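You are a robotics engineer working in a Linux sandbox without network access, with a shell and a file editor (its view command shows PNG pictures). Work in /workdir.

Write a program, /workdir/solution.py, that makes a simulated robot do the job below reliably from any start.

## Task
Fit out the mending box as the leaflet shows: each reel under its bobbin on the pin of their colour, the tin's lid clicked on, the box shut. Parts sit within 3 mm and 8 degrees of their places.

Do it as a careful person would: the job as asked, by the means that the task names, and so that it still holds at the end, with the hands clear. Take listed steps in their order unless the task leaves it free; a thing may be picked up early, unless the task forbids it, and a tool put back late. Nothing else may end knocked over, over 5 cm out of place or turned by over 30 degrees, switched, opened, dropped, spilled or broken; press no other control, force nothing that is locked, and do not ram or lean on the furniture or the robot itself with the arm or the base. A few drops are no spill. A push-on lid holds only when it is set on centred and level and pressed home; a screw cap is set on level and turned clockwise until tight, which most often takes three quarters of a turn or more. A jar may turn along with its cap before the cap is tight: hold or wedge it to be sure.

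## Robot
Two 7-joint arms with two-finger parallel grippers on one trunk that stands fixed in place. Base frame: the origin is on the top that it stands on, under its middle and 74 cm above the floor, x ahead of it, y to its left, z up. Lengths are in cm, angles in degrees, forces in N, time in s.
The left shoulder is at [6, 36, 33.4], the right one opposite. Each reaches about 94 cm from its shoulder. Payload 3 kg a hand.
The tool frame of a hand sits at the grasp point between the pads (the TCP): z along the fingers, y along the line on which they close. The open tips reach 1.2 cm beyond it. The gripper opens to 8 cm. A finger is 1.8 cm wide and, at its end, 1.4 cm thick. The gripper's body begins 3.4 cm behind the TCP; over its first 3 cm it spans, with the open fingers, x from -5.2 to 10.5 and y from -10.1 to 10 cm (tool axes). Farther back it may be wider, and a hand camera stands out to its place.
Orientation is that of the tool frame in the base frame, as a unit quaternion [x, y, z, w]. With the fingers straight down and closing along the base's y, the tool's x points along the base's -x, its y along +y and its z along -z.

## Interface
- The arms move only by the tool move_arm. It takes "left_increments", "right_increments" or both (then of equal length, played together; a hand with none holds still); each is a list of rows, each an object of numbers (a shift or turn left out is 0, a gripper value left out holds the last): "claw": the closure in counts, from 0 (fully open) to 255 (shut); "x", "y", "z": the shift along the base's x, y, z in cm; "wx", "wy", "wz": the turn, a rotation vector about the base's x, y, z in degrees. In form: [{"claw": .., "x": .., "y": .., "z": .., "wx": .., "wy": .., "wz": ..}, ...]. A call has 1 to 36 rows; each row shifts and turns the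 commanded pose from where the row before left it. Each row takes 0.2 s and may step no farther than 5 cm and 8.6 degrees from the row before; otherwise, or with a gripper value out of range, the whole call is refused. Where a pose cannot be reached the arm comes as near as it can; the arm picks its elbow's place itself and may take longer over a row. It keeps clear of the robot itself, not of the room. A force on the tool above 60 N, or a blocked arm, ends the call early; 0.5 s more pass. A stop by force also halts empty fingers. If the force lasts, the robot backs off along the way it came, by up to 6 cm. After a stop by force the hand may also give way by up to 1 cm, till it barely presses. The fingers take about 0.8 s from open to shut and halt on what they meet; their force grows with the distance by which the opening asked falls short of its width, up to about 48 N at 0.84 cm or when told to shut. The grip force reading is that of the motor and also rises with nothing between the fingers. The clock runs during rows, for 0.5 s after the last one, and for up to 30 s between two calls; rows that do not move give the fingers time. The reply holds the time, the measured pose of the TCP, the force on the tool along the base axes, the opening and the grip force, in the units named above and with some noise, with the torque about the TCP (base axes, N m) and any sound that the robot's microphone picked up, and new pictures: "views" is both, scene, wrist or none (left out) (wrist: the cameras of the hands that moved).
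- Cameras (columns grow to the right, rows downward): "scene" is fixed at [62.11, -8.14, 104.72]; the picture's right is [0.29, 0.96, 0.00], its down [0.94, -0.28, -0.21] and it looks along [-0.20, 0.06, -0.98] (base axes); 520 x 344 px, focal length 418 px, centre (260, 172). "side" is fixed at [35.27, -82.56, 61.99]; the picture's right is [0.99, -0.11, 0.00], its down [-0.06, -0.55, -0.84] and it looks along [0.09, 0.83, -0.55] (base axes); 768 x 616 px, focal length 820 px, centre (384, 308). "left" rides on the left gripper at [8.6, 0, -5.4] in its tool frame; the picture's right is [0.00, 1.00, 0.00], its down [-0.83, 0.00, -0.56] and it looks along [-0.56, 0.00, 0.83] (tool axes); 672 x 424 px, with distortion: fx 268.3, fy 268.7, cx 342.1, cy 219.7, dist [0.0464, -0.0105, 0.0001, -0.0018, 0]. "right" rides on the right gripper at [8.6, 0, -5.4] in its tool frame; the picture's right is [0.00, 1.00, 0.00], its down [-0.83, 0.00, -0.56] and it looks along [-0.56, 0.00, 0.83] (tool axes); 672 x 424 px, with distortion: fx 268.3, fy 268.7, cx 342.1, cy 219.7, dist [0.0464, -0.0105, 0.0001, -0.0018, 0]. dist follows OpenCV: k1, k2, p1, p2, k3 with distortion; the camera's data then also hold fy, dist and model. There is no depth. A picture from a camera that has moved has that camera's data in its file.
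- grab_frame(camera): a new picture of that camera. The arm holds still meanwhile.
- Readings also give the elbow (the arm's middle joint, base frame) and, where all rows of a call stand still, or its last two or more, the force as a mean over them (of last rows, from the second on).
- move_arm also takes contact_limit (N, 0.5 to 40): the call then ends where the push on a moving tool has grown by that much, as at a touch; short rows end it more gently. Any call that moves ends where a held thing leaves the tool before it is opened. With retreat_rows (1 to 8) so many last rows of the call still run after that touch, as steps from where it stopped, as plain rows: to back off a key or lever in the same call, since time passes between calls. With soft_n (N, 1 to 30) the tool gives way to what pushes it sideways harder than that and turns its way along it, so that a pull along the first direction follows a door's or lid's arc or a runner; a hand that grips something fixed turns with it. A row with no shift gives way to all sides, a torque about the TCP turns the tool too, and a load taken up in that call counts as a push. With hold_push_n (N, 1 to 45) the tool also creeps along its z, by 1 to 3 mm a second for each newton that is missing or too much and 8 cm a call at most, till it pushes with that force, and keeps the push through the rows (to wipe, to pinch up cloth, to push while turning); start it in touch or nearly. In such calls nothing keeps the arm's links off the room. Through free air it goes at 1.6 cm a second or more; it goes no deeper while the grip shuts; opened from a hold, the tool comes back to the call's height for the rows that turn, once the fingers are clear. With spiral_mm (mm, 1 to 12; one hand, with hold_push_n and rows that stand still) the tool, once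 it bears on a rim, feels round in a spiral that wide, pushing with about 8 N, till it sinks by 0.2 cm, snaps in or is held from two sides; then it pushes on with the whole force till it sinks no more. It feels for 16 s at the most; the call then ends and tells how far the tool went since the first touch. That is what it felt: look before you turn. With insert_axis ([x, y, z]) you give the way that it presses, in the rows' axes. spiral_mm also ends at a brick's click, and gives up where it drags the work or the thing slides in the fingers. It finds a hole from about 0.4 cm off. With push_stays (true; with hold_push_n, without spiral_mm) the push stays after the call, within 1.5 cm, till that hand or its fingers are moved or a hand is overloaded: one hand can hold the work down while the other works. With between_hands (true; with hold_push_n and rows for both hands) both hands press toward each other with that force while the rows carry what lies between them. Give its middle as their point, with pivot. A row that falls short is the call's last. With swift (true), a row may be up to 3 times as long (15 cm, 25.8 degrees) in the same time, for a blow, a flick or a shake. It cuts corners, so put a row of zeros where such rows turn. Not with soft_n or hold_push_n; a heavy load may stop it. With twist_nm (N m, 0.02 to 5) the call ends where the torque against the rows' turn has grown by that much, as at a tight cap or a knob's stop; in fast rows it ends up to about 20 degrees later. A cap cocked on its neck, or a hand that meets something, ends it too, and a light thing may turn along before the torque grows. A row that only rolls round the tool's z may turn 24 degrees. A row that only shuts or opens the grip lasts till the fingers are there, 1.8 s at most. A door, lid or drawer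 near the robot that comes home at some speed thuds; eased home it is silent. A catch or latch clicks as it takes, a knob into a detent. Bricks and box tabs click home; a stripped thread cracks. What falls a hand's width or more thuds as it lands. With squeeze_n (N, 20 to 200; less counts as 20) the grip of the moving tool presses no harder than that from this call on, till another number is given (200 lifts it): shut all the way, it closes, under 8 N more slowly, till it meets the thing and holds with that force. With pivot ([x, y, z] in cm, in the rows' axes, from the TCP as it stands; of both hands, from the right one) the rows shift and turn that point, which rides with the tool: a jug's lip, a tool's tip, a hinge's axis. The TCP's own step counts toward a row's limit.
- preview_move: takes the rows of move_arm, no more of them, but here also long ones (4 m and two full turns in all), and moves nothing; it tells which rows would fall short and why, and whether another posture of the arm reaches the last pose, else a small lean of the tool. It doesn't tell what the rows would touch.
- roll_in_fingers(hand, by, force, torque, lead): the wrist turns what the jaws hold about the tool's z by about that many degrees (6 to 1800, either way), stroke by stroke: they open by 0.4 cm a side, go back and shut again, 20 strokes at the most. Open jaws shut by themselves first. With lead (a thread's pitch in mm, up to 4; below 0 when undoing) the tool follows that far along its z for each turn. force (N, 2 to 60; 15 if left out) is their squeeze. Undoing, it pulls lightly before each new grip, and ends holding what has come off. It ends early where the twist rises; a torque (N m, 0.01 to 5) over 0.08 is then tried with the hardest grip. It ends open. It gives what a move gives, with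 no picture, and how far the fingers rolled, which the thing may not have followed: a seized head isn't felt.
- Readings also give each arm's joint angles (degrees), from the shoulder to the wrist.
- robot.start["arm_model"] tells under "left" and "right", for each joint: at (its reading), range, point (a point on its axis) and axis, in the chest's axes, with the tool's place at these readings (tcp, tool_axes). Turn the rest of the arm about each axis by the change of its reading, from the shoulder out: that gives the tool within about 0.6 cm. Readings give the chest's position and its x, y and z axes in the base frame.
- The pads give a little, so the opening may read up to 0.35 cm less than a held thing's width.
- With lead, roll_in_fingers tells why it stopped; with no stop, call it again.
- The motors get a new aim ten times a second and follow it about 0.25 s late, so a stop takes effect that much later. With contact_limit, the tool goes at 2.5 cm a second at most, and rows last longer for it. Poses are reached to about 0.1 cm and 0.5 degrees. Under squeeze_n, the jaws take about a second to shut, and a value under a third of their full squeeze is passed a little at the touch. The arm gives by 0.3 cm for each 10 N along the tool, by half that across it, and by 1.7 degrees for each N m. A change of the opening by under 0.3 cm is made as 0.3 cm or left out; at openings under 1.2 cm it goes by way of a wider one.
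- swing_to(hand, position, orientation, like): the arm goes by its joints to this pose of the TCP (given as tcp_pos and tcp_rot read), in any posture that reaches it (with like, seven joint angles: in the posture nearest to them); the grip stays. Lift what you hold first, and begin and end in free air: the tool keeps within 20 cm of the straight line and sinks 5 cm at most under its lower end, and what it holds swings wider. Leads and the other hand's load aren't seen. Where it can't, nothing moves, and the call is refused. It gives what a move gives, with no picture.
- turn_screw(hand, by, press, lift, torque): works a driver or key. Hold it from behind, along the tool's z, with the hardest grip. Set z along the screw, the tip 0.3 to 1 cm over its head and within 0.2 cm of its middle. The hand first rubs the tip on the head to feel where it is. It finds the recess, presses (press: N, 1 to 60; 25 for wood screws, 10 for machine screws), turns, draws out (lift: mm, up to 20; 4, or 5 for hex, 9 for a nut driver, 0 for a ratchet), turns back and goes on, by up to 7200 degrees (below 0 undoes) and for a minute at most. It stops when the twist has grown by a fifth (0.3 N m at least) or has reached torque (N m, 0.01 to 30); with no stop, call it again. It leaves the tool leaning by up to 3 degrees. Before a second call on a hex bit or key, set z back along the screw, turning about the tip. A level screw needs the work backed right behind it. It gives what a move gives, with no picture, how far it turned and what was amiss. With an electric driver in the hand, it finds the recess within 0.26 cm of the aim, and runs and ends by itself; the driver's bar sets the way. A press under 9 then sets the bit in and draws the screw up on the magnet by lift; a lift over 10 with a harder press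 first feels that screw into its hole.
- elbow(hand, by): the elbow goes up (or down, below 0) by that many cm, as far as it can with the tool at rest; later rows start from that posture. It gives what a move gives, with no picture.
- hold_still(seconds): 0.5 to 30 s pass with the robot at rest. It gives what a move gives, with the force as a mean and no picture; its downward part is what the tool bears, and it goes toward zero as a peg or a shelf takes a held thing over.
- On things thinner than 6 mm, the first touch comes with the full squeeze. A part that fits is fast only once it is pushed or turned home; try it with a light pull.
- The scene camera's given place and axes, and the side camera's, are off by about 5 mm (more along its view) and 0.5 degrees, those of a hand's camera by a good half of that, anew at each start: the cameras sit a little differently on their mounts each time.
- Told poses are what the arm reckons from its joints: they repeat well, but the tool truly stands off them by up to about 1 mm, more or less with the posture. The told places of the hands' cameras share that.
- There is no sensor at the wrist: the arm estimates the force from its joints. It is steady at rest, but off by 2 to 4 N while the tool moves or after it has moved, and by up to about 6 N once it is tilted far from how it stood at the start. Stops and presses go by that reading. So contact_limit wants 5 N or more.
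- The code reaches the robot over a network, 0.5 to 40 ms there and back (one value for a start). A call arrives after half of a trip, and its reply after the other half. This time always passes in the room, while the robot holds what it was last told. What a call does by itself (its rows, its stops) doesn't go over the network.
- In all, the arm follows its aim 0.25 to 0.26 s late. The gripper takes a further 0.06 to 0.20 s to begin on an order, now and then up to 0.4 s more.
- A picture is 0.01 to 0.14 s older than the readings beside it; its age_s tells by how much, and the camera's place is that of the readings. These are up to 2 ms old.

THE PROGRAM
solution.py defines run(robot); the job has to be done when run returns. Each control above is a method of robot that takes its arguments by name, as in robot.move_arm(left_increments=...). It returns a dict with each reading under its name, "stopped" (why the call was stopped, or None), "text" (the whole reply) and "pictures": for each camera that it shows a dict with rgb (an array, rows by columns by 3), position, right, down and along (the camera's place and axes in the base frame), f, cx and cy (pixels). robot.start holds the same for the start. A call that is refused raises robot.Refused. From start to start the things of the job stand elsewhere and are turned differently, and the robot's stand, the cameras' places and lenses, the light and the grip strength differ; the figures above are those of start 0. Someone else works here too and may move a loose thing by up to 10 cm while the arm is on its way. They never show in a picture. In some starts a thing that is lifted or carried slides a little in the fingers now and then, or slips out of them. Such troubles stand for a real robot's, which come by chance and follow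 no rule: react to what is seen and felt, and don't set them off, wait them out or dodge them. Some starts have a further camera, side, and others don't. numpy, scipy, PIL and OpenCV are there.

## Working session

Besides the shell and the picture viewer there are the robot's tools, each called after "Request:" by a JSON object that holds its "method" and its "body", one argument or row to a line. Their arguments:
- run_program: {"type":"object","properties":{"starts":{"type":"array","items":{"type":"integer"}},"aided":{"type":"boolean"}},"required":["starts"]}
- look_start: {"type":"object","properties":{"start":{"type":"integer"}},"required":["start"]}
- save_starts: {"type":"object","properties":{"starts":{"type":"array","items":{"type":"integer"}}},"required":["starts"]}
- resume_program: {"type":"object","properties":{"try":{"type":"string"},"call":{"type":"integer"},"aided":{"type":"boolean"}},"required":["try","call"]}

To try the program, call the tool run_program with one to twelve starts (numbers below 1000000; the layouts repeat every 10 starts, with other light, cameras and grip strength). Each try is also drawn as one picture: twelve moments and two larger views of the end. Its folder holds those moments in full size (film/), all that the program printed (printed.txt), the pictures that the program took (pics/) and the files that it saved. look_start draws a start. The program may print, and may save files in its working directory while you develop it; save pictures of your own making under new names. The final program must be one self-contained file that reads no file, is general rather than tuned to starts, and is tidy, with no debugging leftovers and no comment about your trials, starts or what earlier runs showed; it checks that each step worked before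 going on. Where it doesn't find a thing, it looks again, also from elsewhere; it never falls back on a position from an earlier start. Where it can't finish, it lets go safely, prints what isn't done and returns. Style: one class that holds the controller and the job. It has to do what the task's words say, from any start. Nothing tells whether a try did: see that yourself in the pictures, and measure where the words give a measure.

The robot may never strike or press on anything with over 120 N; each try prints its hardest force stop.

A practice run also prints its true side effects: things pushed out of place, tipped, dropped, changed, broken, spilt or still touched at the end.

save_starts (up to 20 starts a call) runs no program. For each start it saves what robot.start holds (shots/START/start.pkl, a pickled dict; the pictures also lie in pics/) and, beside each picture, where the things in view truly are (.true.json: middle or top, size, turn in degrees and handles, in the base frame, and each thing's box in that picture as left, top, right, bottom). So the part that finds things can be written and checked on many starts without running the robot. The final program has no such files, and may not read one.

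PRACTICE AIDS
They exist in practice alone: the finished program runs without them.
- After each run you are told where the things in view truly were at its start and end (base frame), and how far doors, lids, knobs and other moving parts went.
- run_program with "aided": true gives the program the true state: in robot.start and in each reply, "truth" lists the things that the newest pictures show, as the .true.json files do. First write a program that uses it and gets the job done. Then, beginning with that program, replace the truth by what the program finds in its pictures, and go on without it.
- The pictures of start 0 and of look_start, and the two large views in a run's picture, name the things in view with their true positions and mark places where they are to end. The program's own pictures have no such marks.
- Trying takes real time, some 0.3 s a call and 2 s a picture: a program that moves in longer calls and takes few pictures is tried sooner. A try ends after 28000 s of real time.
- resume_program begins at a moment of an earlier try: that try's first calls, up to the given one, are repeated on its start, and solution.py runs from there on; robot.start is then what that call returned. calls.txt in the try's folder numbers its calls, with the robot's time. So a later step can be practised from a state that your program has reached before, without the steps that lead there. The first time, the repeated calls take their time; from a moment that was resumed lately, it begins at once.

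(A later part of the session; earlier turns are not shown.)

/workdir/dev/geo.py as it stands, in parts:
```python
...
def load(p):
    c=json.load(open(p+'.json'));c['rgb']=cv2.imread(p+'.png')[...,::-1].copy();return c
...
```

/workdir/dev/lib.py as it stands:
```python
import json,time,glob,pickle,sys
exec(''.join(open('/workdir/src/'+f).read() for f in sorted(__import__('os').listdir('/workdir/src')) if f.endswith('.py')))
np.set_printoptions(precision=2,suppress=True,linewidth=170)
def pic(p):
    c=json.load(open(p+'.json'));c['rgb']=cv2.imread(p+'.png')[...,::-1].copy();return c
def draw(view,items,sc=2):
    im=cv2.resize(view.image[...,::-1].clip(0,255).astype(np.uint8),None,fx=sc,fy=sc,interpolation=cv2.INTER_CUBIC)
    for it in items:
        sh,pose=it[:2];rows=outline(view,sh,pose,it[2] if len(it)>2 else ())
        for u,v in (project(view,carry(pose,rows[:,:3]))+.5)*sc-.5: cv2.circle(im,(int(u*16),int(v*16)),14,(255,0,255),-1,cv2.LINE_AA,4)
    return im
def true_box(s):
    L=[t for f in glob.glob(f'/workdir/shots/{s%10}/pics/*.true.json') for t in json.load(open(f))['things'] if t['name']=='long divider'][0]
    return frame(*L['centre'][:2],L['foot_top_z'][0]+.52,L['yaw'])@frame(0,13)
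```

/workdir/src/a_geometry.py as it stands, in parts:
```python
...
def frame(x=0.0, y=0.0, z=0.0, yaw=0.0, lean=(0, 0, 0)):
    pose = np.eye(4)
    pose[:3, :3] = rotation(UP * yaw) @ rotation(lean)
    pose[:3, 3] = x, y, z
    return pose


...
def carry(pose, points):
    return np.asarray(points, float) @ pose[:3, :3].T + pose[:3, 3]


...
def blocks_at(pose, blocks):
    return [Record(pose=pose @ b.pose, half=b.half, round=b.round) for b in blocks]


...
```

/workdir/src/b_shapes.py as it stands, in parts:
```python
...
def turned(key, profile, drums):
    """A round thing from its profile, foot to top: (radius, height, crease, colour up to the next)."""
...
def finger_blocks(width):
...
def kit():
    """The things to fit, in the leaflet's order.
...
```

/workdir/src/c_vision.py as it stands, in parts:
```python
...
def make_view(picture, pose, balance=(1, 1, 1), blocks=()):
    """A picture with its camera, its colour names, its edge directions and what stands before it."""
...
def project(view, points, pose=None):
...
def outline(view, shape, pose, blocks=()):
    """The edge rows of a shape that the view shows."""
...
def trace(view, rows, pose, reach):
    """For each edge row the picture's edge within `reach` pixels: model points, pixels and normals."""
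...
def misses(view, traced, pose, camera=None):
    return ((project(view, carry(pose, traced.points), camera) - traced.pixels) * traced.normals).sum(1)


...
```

View /workdir/start0/pics/000_side.png

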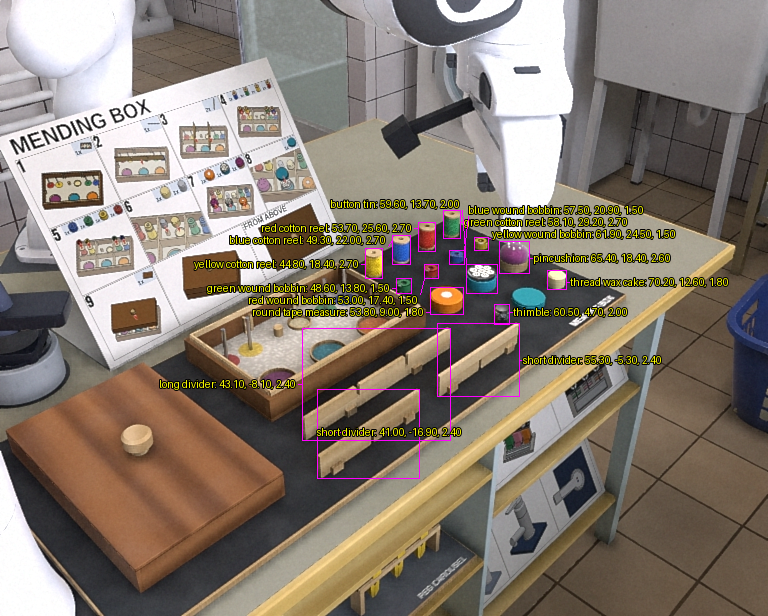

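```bash
cd /workdir && cat >> dev/lib.py <<'EOF'

def load_run(d):
    K=pickle.load(open(d+'/kept.pkl','rb'))
    fs=sorted(glob.glob(d+'/pics/*_left.png'))
    fs=fs[len(fs)-len(K):]
    for k,f in zip(K,fs): k['file']=f[:-4]
    return K
def kview(k):
    v=make_view(pic(k['file']),k['pose'],k['balance'],blocks_at(k['hand'],finger_blocks(k['width'])));v.hand=k['hand'];return v
def crop(view,shape,pose,blocks=(),half=70,size=420,over=True):
    u,v=project(view,carry(pose,shape.middle)).astype(int);sc=size//(2*half)
    im=draw(view,[(shape,pose,blocks)] if over else [],sc)
    im=cv2.copyMakeBorder(im,size,size,size,size,cv2.BORDER_CONSTANT)
    u=int(np.clip(u,0,671));v=int(np.clip(v,0,423))
    return im[size+v*sc-size//2:size+v*sc+size//2,size+u*sc-size//2:size+u*sc+size//2].copy()
def sheet(ims,cols,out):
    while len(ims)%cols: ims.append(np.zeros_like(ims[0]))
    cv2.imwrite(out,np.vstack([np.hstack(ims[i:i+cols]) for i in range(0,len(ims),cols)]))
EOF
cat > dev/t2.py <<'EOF'
exec(open('/workdir/dev/lib.py').read())
K=load_run('data/r4');T={t.name:t for t in kit()}
ims=[]
for i in (35,42,83,84):
    k=K[i];v=kview(k);t=T[k['held']]
    ih=K[i if i in(35,83) else i-1]['in_hand']
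    ims+= [crop(v,t.shape,v.hand@ih,over=False,half=60,size=480),crop(v,t.shape,v.hand@ih,half=60,size=480)]
sheet(ims,4,'/tmp/a.png')
EOF
python3 dev/t2.py; sed -n 230,340p data/r4/log.txt | grep -v NOTE | cut -c1-150 | grep -E "==|gripped|locate|low|spot"; cat dev/prof.py
```

```text
[v100] == pincushion 471.40
[v101]   locate e0.46 c0.54 [ 0.54  0.49 -0.01] yaw 0.0 axis [0. 0.]
[v101]   spot pincushion e0.52 c0.86 [-7.94 -2.03  0.  ] yaw -39.0 axis [0. 0.]
[v102]   locate e0.21 c0.47 [ 0.8  -0.66  0.  ] yaw 0.0 axis [0. 0.]
[v102] == button tin 479.40
[v103]   locate e0.62 c1.00 [ 0.05 -0.01  0.01] yaw 0.0 axis [0. 0.]
[v104]   low e0.67 c1.00 [ 0.    0.01 -0.  ] yaw 0.0 axis [0. 0.]
[v104]   gripped 4.10 21.50 [-0.    0.   -1.89]
[v112] == tape measure 527.00
[v113]   locate e0.84 c0.94 [ 0.02 -0.01  0.01] yaw 0.0 axis [0. 0.]
[v114]   low e0.81 c0.76 [-0.    0.   -0.02] yaw 0.0 axis [0. 0.]
[v114]   gripped 4.29 21.00 [ 0.01  0.   -1.96]
[v119] == tin's lid 556.00
[v120]   locate e0.78 c1.00 [-0.01  0.02 -0.01] yaw 0.0 axis [0. 0.]
[v121]   low e0.62 c1.00 [0.   0.01 0.03] yaw 0.0 axis [0. 0.]
[v121]   gripped 4.41 22.50 [-0.05  0.   -1.34]
[v127] == box's lid 604.10
[v128]   locate e0.09 c0.85 [-0.23  0.18 -0.01] yaw -1.0 axis [0. 0.]
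[v128]   spot box's lid e0.78 c1.00 [-24.52  -3.13   0.05] yaw 90.6 axis [0. 0.]
[v129]   locate e0.73 c1.00 [-0.01  0.02 -0.01] yaw 0.0 axis [0. 0.]
[v130]   low e0.69 c1.00 [-0.    0.    0.01] yaw -0.0 axis [0. 0.]
[v130]   gripped 2.93 47.90 [ 0.02  0.   -4.71]
import sys;sys.path.insert(0,'dev')
from parts import *
from scipy.ndimage import maximum_filter
D=[L(f'data/ex0/{n:03d}_left') for n in(15,16)]
tiles=[]
for n,x,y,z,r,H in [('reel',29.36,6.48,3.6,1.25,4),('bob',23.67,.5,1.17,1.05,1.6),('tape',18.98,-6.5,1.84,.7,2.2),('wax',33.97,-14,1.8,1.05,2.2),('tinlid',27.47,-14,.98,2.25,1.4),('tin',26.47,-6.5,2.35,.55,2.8),('thimble',21.48,-14,2.02,.85,2.6),('cush',33.97,-6.5,None,0,3.8),('knob',-27,-4.97,5.31,1.5,6)]:
    cs=[]
    for c in (near(x,y,20) if n!='knob' else D):
        c=inframe(c,np.eye(3),np.array([x,y,0.06]))
        uv=project(c,np.array([0,0,H/2.]))
        if not(50<uv[1]<275 and 60<uv[0]<610):continue
        if z is not None:
            P,T=circle(0,0,z,r)
            for W in(2,1.5):
                e,nn,ok=edges(c,P,T,W,np.ones(48))
                d=least_squares(lambda d:((project(c,P+[d[0],d[1],0])-e)*nn).sum(1)[ok],[0,0],loss='cauchy',f_scale=.3).x
                c=inframe(c,np.eye(3),np.r_[d,0])
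        cs.append(c)
    z0=-.2 if n!='knob' else 2.8
    rs=np.arange(.1,2.5,.0125);zs=np.arange(z0,z0+4.1,.0125);acc=np.zeros((len(zs),len(rs)))
    RR,ZZ=np.meshgrid(rs,zs)
    for c in cs:
        gx=cv2.Scharr(c.img,-1,1,0)/32;gy=cv2.Scharr(c.img,-1,0,1)/32;a0=np.arctan2(c.p[1],c.p[0])
        for a in a0+np.radians(np.arange(-100,101,10)):
            P=np.stack([RR*np.cos(a),RR*np.sin(a),ZZ],-1);uv=project(c,P);t=project(c,P+.01*np.array([-np.sin(a),np.cos(a),0]))-uv;t/=np.linalg.norm(t,axis=-1,keepdims=True)
            uv=uv.astype(np.float32);s=lambda im:cv2.remap(im,uv[...,0],uv[...,1],cv2.INTER_CUBIC)
            acc+=np.sqrt(np.linalg.norm(-s(gx)*t[...,1:]+s(gy)*t[...,:1],axis=-1))
    acc/=len(cs)*21
    pk=np.argwhere((acc==maximum_filter(acc,13))&(acc>1.9));pk=sorted(pk,key=lambda p:-acc[tuple(p)])[:10]
    print(n,len(cs),[(round(float(rs[j]),2),round(float(zs[i]),2),round(float(acc[i,j]),1)) for i,j in pk])
    t=cv2.applyColorMap((acc[::-1]/acc.max()*255).astype(np.uint8),cv2.COLORMAP_INFERNO);cv2.putText(t,n,(2,12),0,.5,(255,255,255));tiles.append(t)
tiles.append(0*t)
cv2.imwrite('dev/a.png',np.vstack([np.hstack(tiles[:5]),np.hstack(tiles[5:])]))
```

View /tmp/a.png

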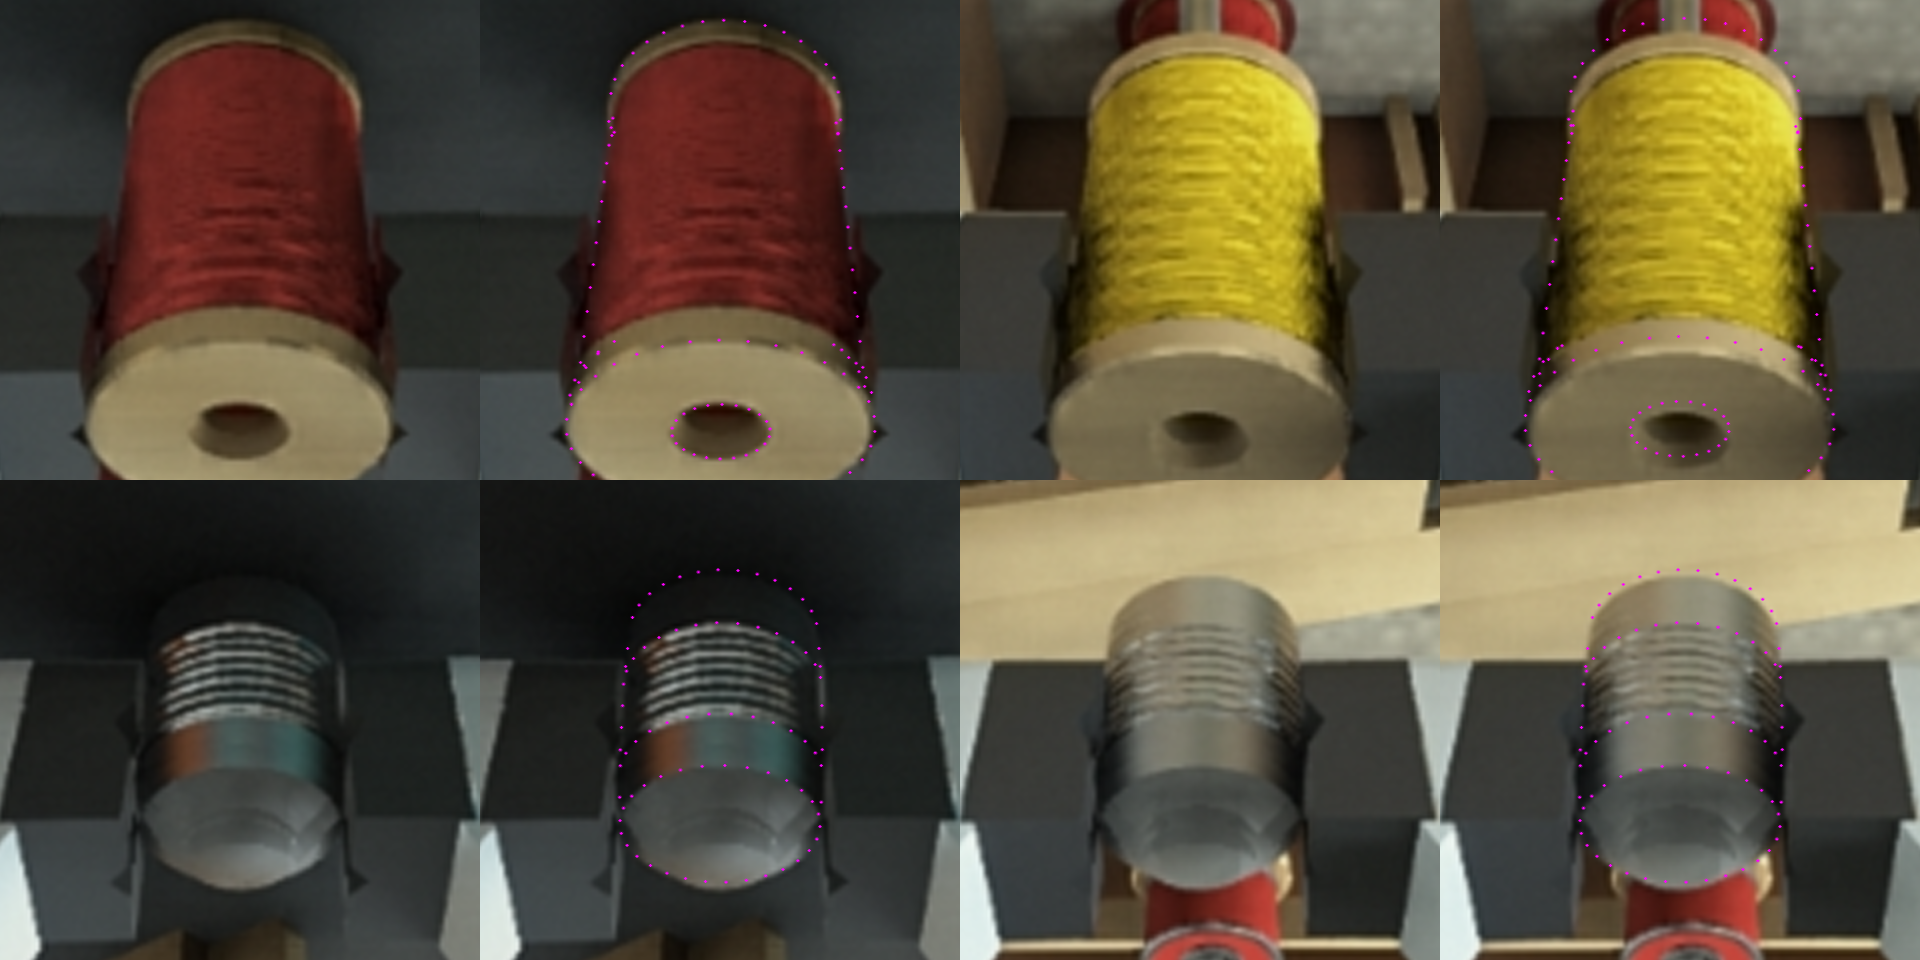

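```bash
cd /workdir && cat > dev/t3.py <<'EOF'
exec(open('/workdir/dev/lib.py').read())
K=load_run('data/r4');T={t.name:t for t in kit()}
V={}
def view(i):
    if i not in V: V[i]=kview(K[i])
    return V[i]
def refine(make,x0,groups,names):
    # groups: list of (views, initial pose); things stand on the mat
    x=np.array(x0,float);poses=[p for _,p in groups]
    for reach in (3,2,1.5,1.5):
        sh=make(x);data=[]
        for g,(ids,_) in enumerate(groups):
            for i in ids:
                v=view(i);tag=Record(**vars(sh));tag.edges=np.c_[sh.edges,np.arange(len(sh.edges))]
                rows=outline(v,tag,poses[g]);rows=rows[rows[:,12]>0]
                tr=trace(v,rows,poses[g],reach)
                r=np.hypot(*tr.points[:,:2].T);z=tr.points[:,2];C=np.array([p[:2] for p in make(x,True)])
                idx=np.linalg.norm(np.c_[r,z][:,None]-C,axis=2).argmin(1)
                data.append((g,v,tr,idx,tr.points[:,:2]/r[:,None]))
        def err(q):
            C=np.array([p[:2] for p in make(x+q[:len(x)],True)]);d=q[len(x):].reshape(-1,3);out=[]
            for g,v,tr,idx,u in data:
                t=Record(points=np.c_[u*C[idx,:1],C[idx,1]],pixels=tr.pixels,normals=tr.normals)
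                out.append(misses(v,t,frame(*d[g])@poses[g]))
            return np.r_[np.concatenate(out),q[:len(x)]*.5,(d[:,2]+[p[2,3]-K[10]['mat'][2,3] for p in poses])*30]
        s=least_squares(err,np.zeros(len(x)+3*len(groups)),loss='soft_l1',f_scale=.3)
        x=x+s.x[:len(x)];poses=[frame(*d)@p for d,p in zip(s.x[len(x):].reshape(-1,3),poses)]
    print(dict(zip(names.split(),x.round(3).tolist())),np.median(abs(s.fun)).round(2),[round(p[2,3]-K[10]['mat'][2,3],2) for p in poses])
def mk(f):
    def make(x,prof=False):
        p,d=f(*x);return p if prof else turned('wood',[(a,b,c,'wood') for a,b,c in p],d)
    return make
def G(name,*ids): return (ids,K[ids[-1]+1]['poses'][name])
refine(mk(lambda R,f,rt,f2,H,rh:([(.4,0,1),(R,0,1),(R,f,1),(rt,f,1),(rt,f2,0),(R,f2,1),(R,H,1),(rh,H,1)],[(0,f,R),(0,H,rt),(f2,H,R)])),(1.25,.35,1.13,3.25,3.6,.4),
  [G('red reel',33,34),G('yellow reel',39,40),G('green reel',45,46),G('blue reel',51,52)],'R f rt f2 H rh')
refine(mk(lambda R,r1,z1,r2,z2,r3,z3:([(.8,0,0),(R,0,1),(r1,z1,1),(r2,z2,1),(r3,z3,1),(0,2.3,0)],[(0,2,.88)])),(.9,.92,.65,.9,1.58,.87,2.03),[G('thimble',81,82)],'R r1 z1 r2 z2 r3 z3')
refine(mk(lambda R,r1,z1:([(0,0,0),(R,0,1),(r1,z1,1),(0,z1,0)],[(0,.95,2.25)])),(2.28,2.24,.97),[G("tin's lid",120,121)],'R r1 z1')
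ims=[]
for i in (82,120,121,122,104,105,64,65):
    k=K[i];v=kview(k);j=i
    while not K[j]['held']: j+=1
    t=T[K[j]['held']];p=K[j]['poses'][t.name]
    ims+= [crop(v,t.shape,p,half=80 if t.width>3 else 48,size=480)]
sheet(ims,4,'/tmp/a.png')
EOF
python3 dev/t3.py
```

```text
{'R': 1.236, 'f': 0.355, 'rt': 1.242, 'f2': 3.315, 'H': 3.613, 'rh': 0.408} 0.31 [np.float64(0.02), np.float64(0.04), np.float64(-0.03), np.float64(0.01)]
{'R': 0.933, 'r1': 0.981, 'z1': 0.644, 'r2': 0.896, 'z2': 1.541, 'r3': 0.855, 'z3': 1.983} 0.13 [np.float64(0.06)]
{'R': 2.243, 'r1': 2.253, 'z1': 0.938} 0.18 [np.float64(0.06)]
```

View /tmp/a.png

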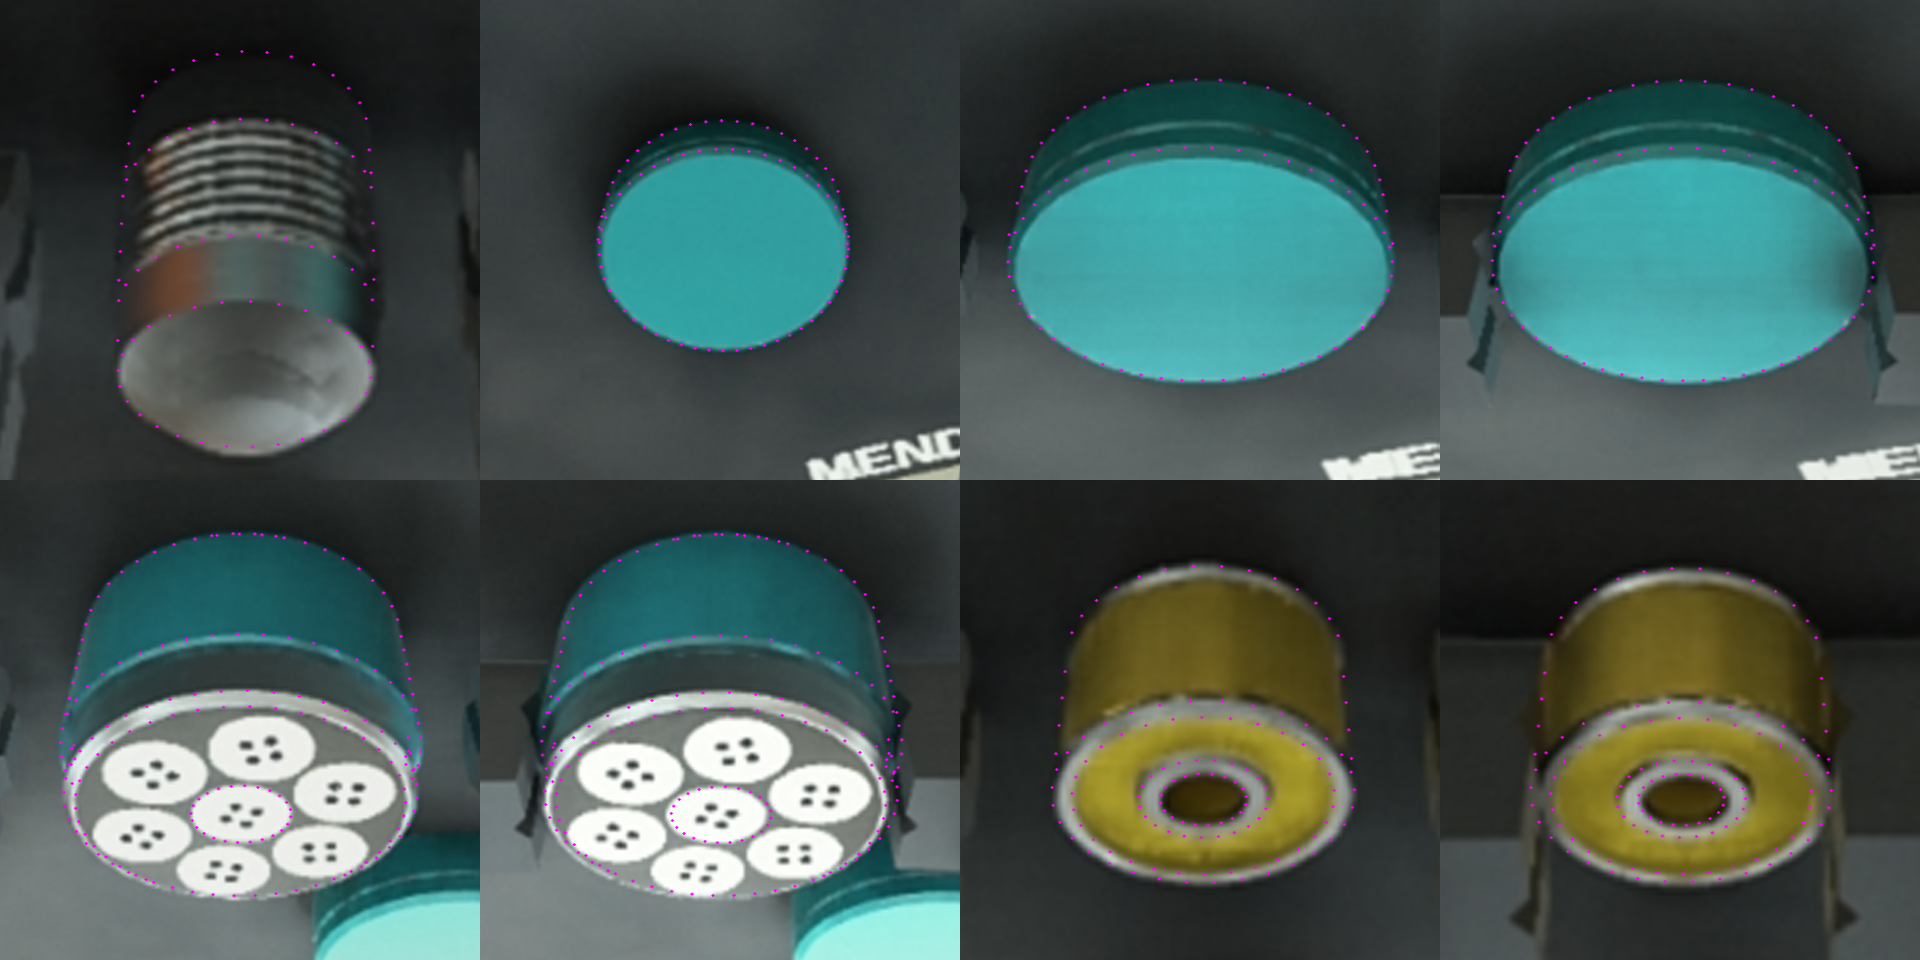

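```bash
cd /workdir && tail -32 data/r4/log.txt | cut -c1-190; python3 - <<'EOF'
exec(open('/workdir/dev/lib.py').read())
K=load_run('data/r4')
ims=[draw(kview(K[i]),[],1) for i in (131,132,133,30,6,7)]
sheet(ims,2,'/tmp/a.png')
EOF
sed -n 150,185p runs/004_start0/calls.txt | cut -c1-150
```

```text
[v126]   SHORT 599.50 [-0.05  0.1  -0.96] [23.1, 23.9, 22.4, 138.9, -26.5, 20.4, -21.2]
[v126]   press [0.2  0.09 0.14] [-7.2, 2.8, 26.0]
[v126]   SHORT 600.60 [-0.04  0.1  -1.15] [23.3, 23.9, 22.2, 138.9, -26.7, 20.3, -20.9]
[v126]   press [0.2  0.08 0.13] [-6.2, 3.6, 30.8]
[v126]   SHORT 601.70 [-0.05  0.13 -1.34] [23.4, 24.0, 22.2, 138.8, -26.8, 20.3, -20.8]
[v126]   press [0.23 0.09 0.12] [-7.1, 5.0, 35.9]
[v127]   track box e0.58 c0.50 [ 0.26 -0.16 -0.02] yaw 0.4 axis [0. 0.]
[v127]   result e0.69 c0.96 [ 0.06 -0.06  0.1 ] yaw -0.0 axis [0.5 0.8]
[v127] == box's lid 604.10
[v128]   locate e0.09 c0.85 [-0.23  0.18 -0.01] yaw -1.0 axis [0. 0.]
[v128]   spot box's lid e0.78 c1.00 [-24.52  -3.13   0.05] yaw 90.6 axis [0. 0.]
[v129]   locate e0.73 c1.00 [-0.01  0.02 -0.01] yaw 0.0 axis [0. 0.]
[v130]   low e0.69 c1.00 [-0.    0.    0.01] yaw -0.0 axis [0. 0.]
[v130]   gripped 2.93 47.90 [ 0.02  0.   -4.71]
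[v131]   in hand e0.74 c0.99 [ 0.01 -0.02 -4.75] yaw -89.6 axis [-0.6  0.2]
[v131]   place yaw 180 43.81 4.71
[v132]   in hand e0.72 c0.98 [-0.   -0.01 -4.75] yaw -89.6 axis [-0.6  0.1]
[v133]   in hand e0.62 c0.99 [-0.05 -0.01 -4.76] yaw -89.8 axis [0.1 0.1]
[v133]   NOTE 633.50 {'stopped in row 4 (left hand)': 'the force on the tool changed by as much as was asked; the commanded p'} [-1.3, -0.8, 1.2]
[v133]   inserted [ 0.03 -0.01  0.91] [-1.3, -0.8, 1.2] 2.93
[v134]   in hand e0.42 c0.99 [-0.06 -0.   -4.76] yaw -90.0 axis [0.3 0. ]
[v134]   NOTE 638.50 {'stopped in row 4 (left hand)': 'the force on the tool changed by as much as was asked; the commanded p'} [-1.9, 0.2, -0.6]
[v134]   inserted [ 0.02 -0.04  0.88] [-1.9, 0.2, -0.6] 2.93
[v135]   in hand e0.47 c0.98 [-0.07 -0.   -4.77] yaw -90.0 axis [ 0.7 -0. ]
[v135]   NOTE 644.40 {'stopped in row 22 (left hand)': 'the held thing left the tool; the commanded pose is now the measured o'} [-5.0, 1.5, -0.4]
[v135]   NOTE 647.90 {'stopped in row 3 (left hand)': 'the force on the tool changed by as much as was asked; the commanded p'} [-4.9, 5.1, 1.6]
[v135]   inserted [0.19 0.03 0.92] [-4.9, 5.1, 1.6] 0.00
[v136]   in hand e0.01 c0.59 [-0.04 -0.03 -4.76] yaw -89.7 axis [ 0.4 -0. ]
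[v136]   NOTE 657.30 {'stopped in row 4 (left hand)': 'the force on the tool changed by as much as was asked; the commanded p'} [-2.1, -1.2, 1.8]
[v136]   inserted [ 0.02 -0.07  0.67] [-2.1, -1.2, 1.8] 0.00
[v137]   in hand e0.04 c0.47 [-0.05 -0.04 -4.76] yaw -89.7 axis [ 0.2 -0. ]
[v138]   result e0.07 c0.85 [-0.01  0.06  0.08] yaw 0.5 axis [0.6 0.2]
150 189.6 s move_arm
151 190.9 s move_arm
152 190.9 s grab_frame
153 194.1 s move_arm
154 194.1 s grab_frame
155 196.8 s move_arm
156 196.8 s grab_frame
157 197.6 s move_arm
158 198.3 s move_arm
159 199.0 s move_arm
160 199.8 s move_arm
161 201.7 s move_arm
162 201.7 s grab_frame
163 202.7 s move_arm
164 206.7 s move_arm
165 206.7 s grab_frame
166 207.6 s move_arm
167 208.3 s move_arm
168 209.0 s move_arm
169 209.7 s move_arm
170 215.6 s move_arm
171 215.6 s grab_frame
172 217.3 s move_arm
173 218.6 s move_arm
174 219.9 s move_arm
175 219.9 s grab_frame
176 223.8 s move_arm
177 223.8 s grab_frame
178 226.5 s move_arm
179 226.5 s grab_frame
180 227.3 s move_arm
181 228.0 s move_arm
182 228.8 s move_arm
183 229.5 s move_arm
184 231.4 s move_arm
185 231.4 s grab_frame
```

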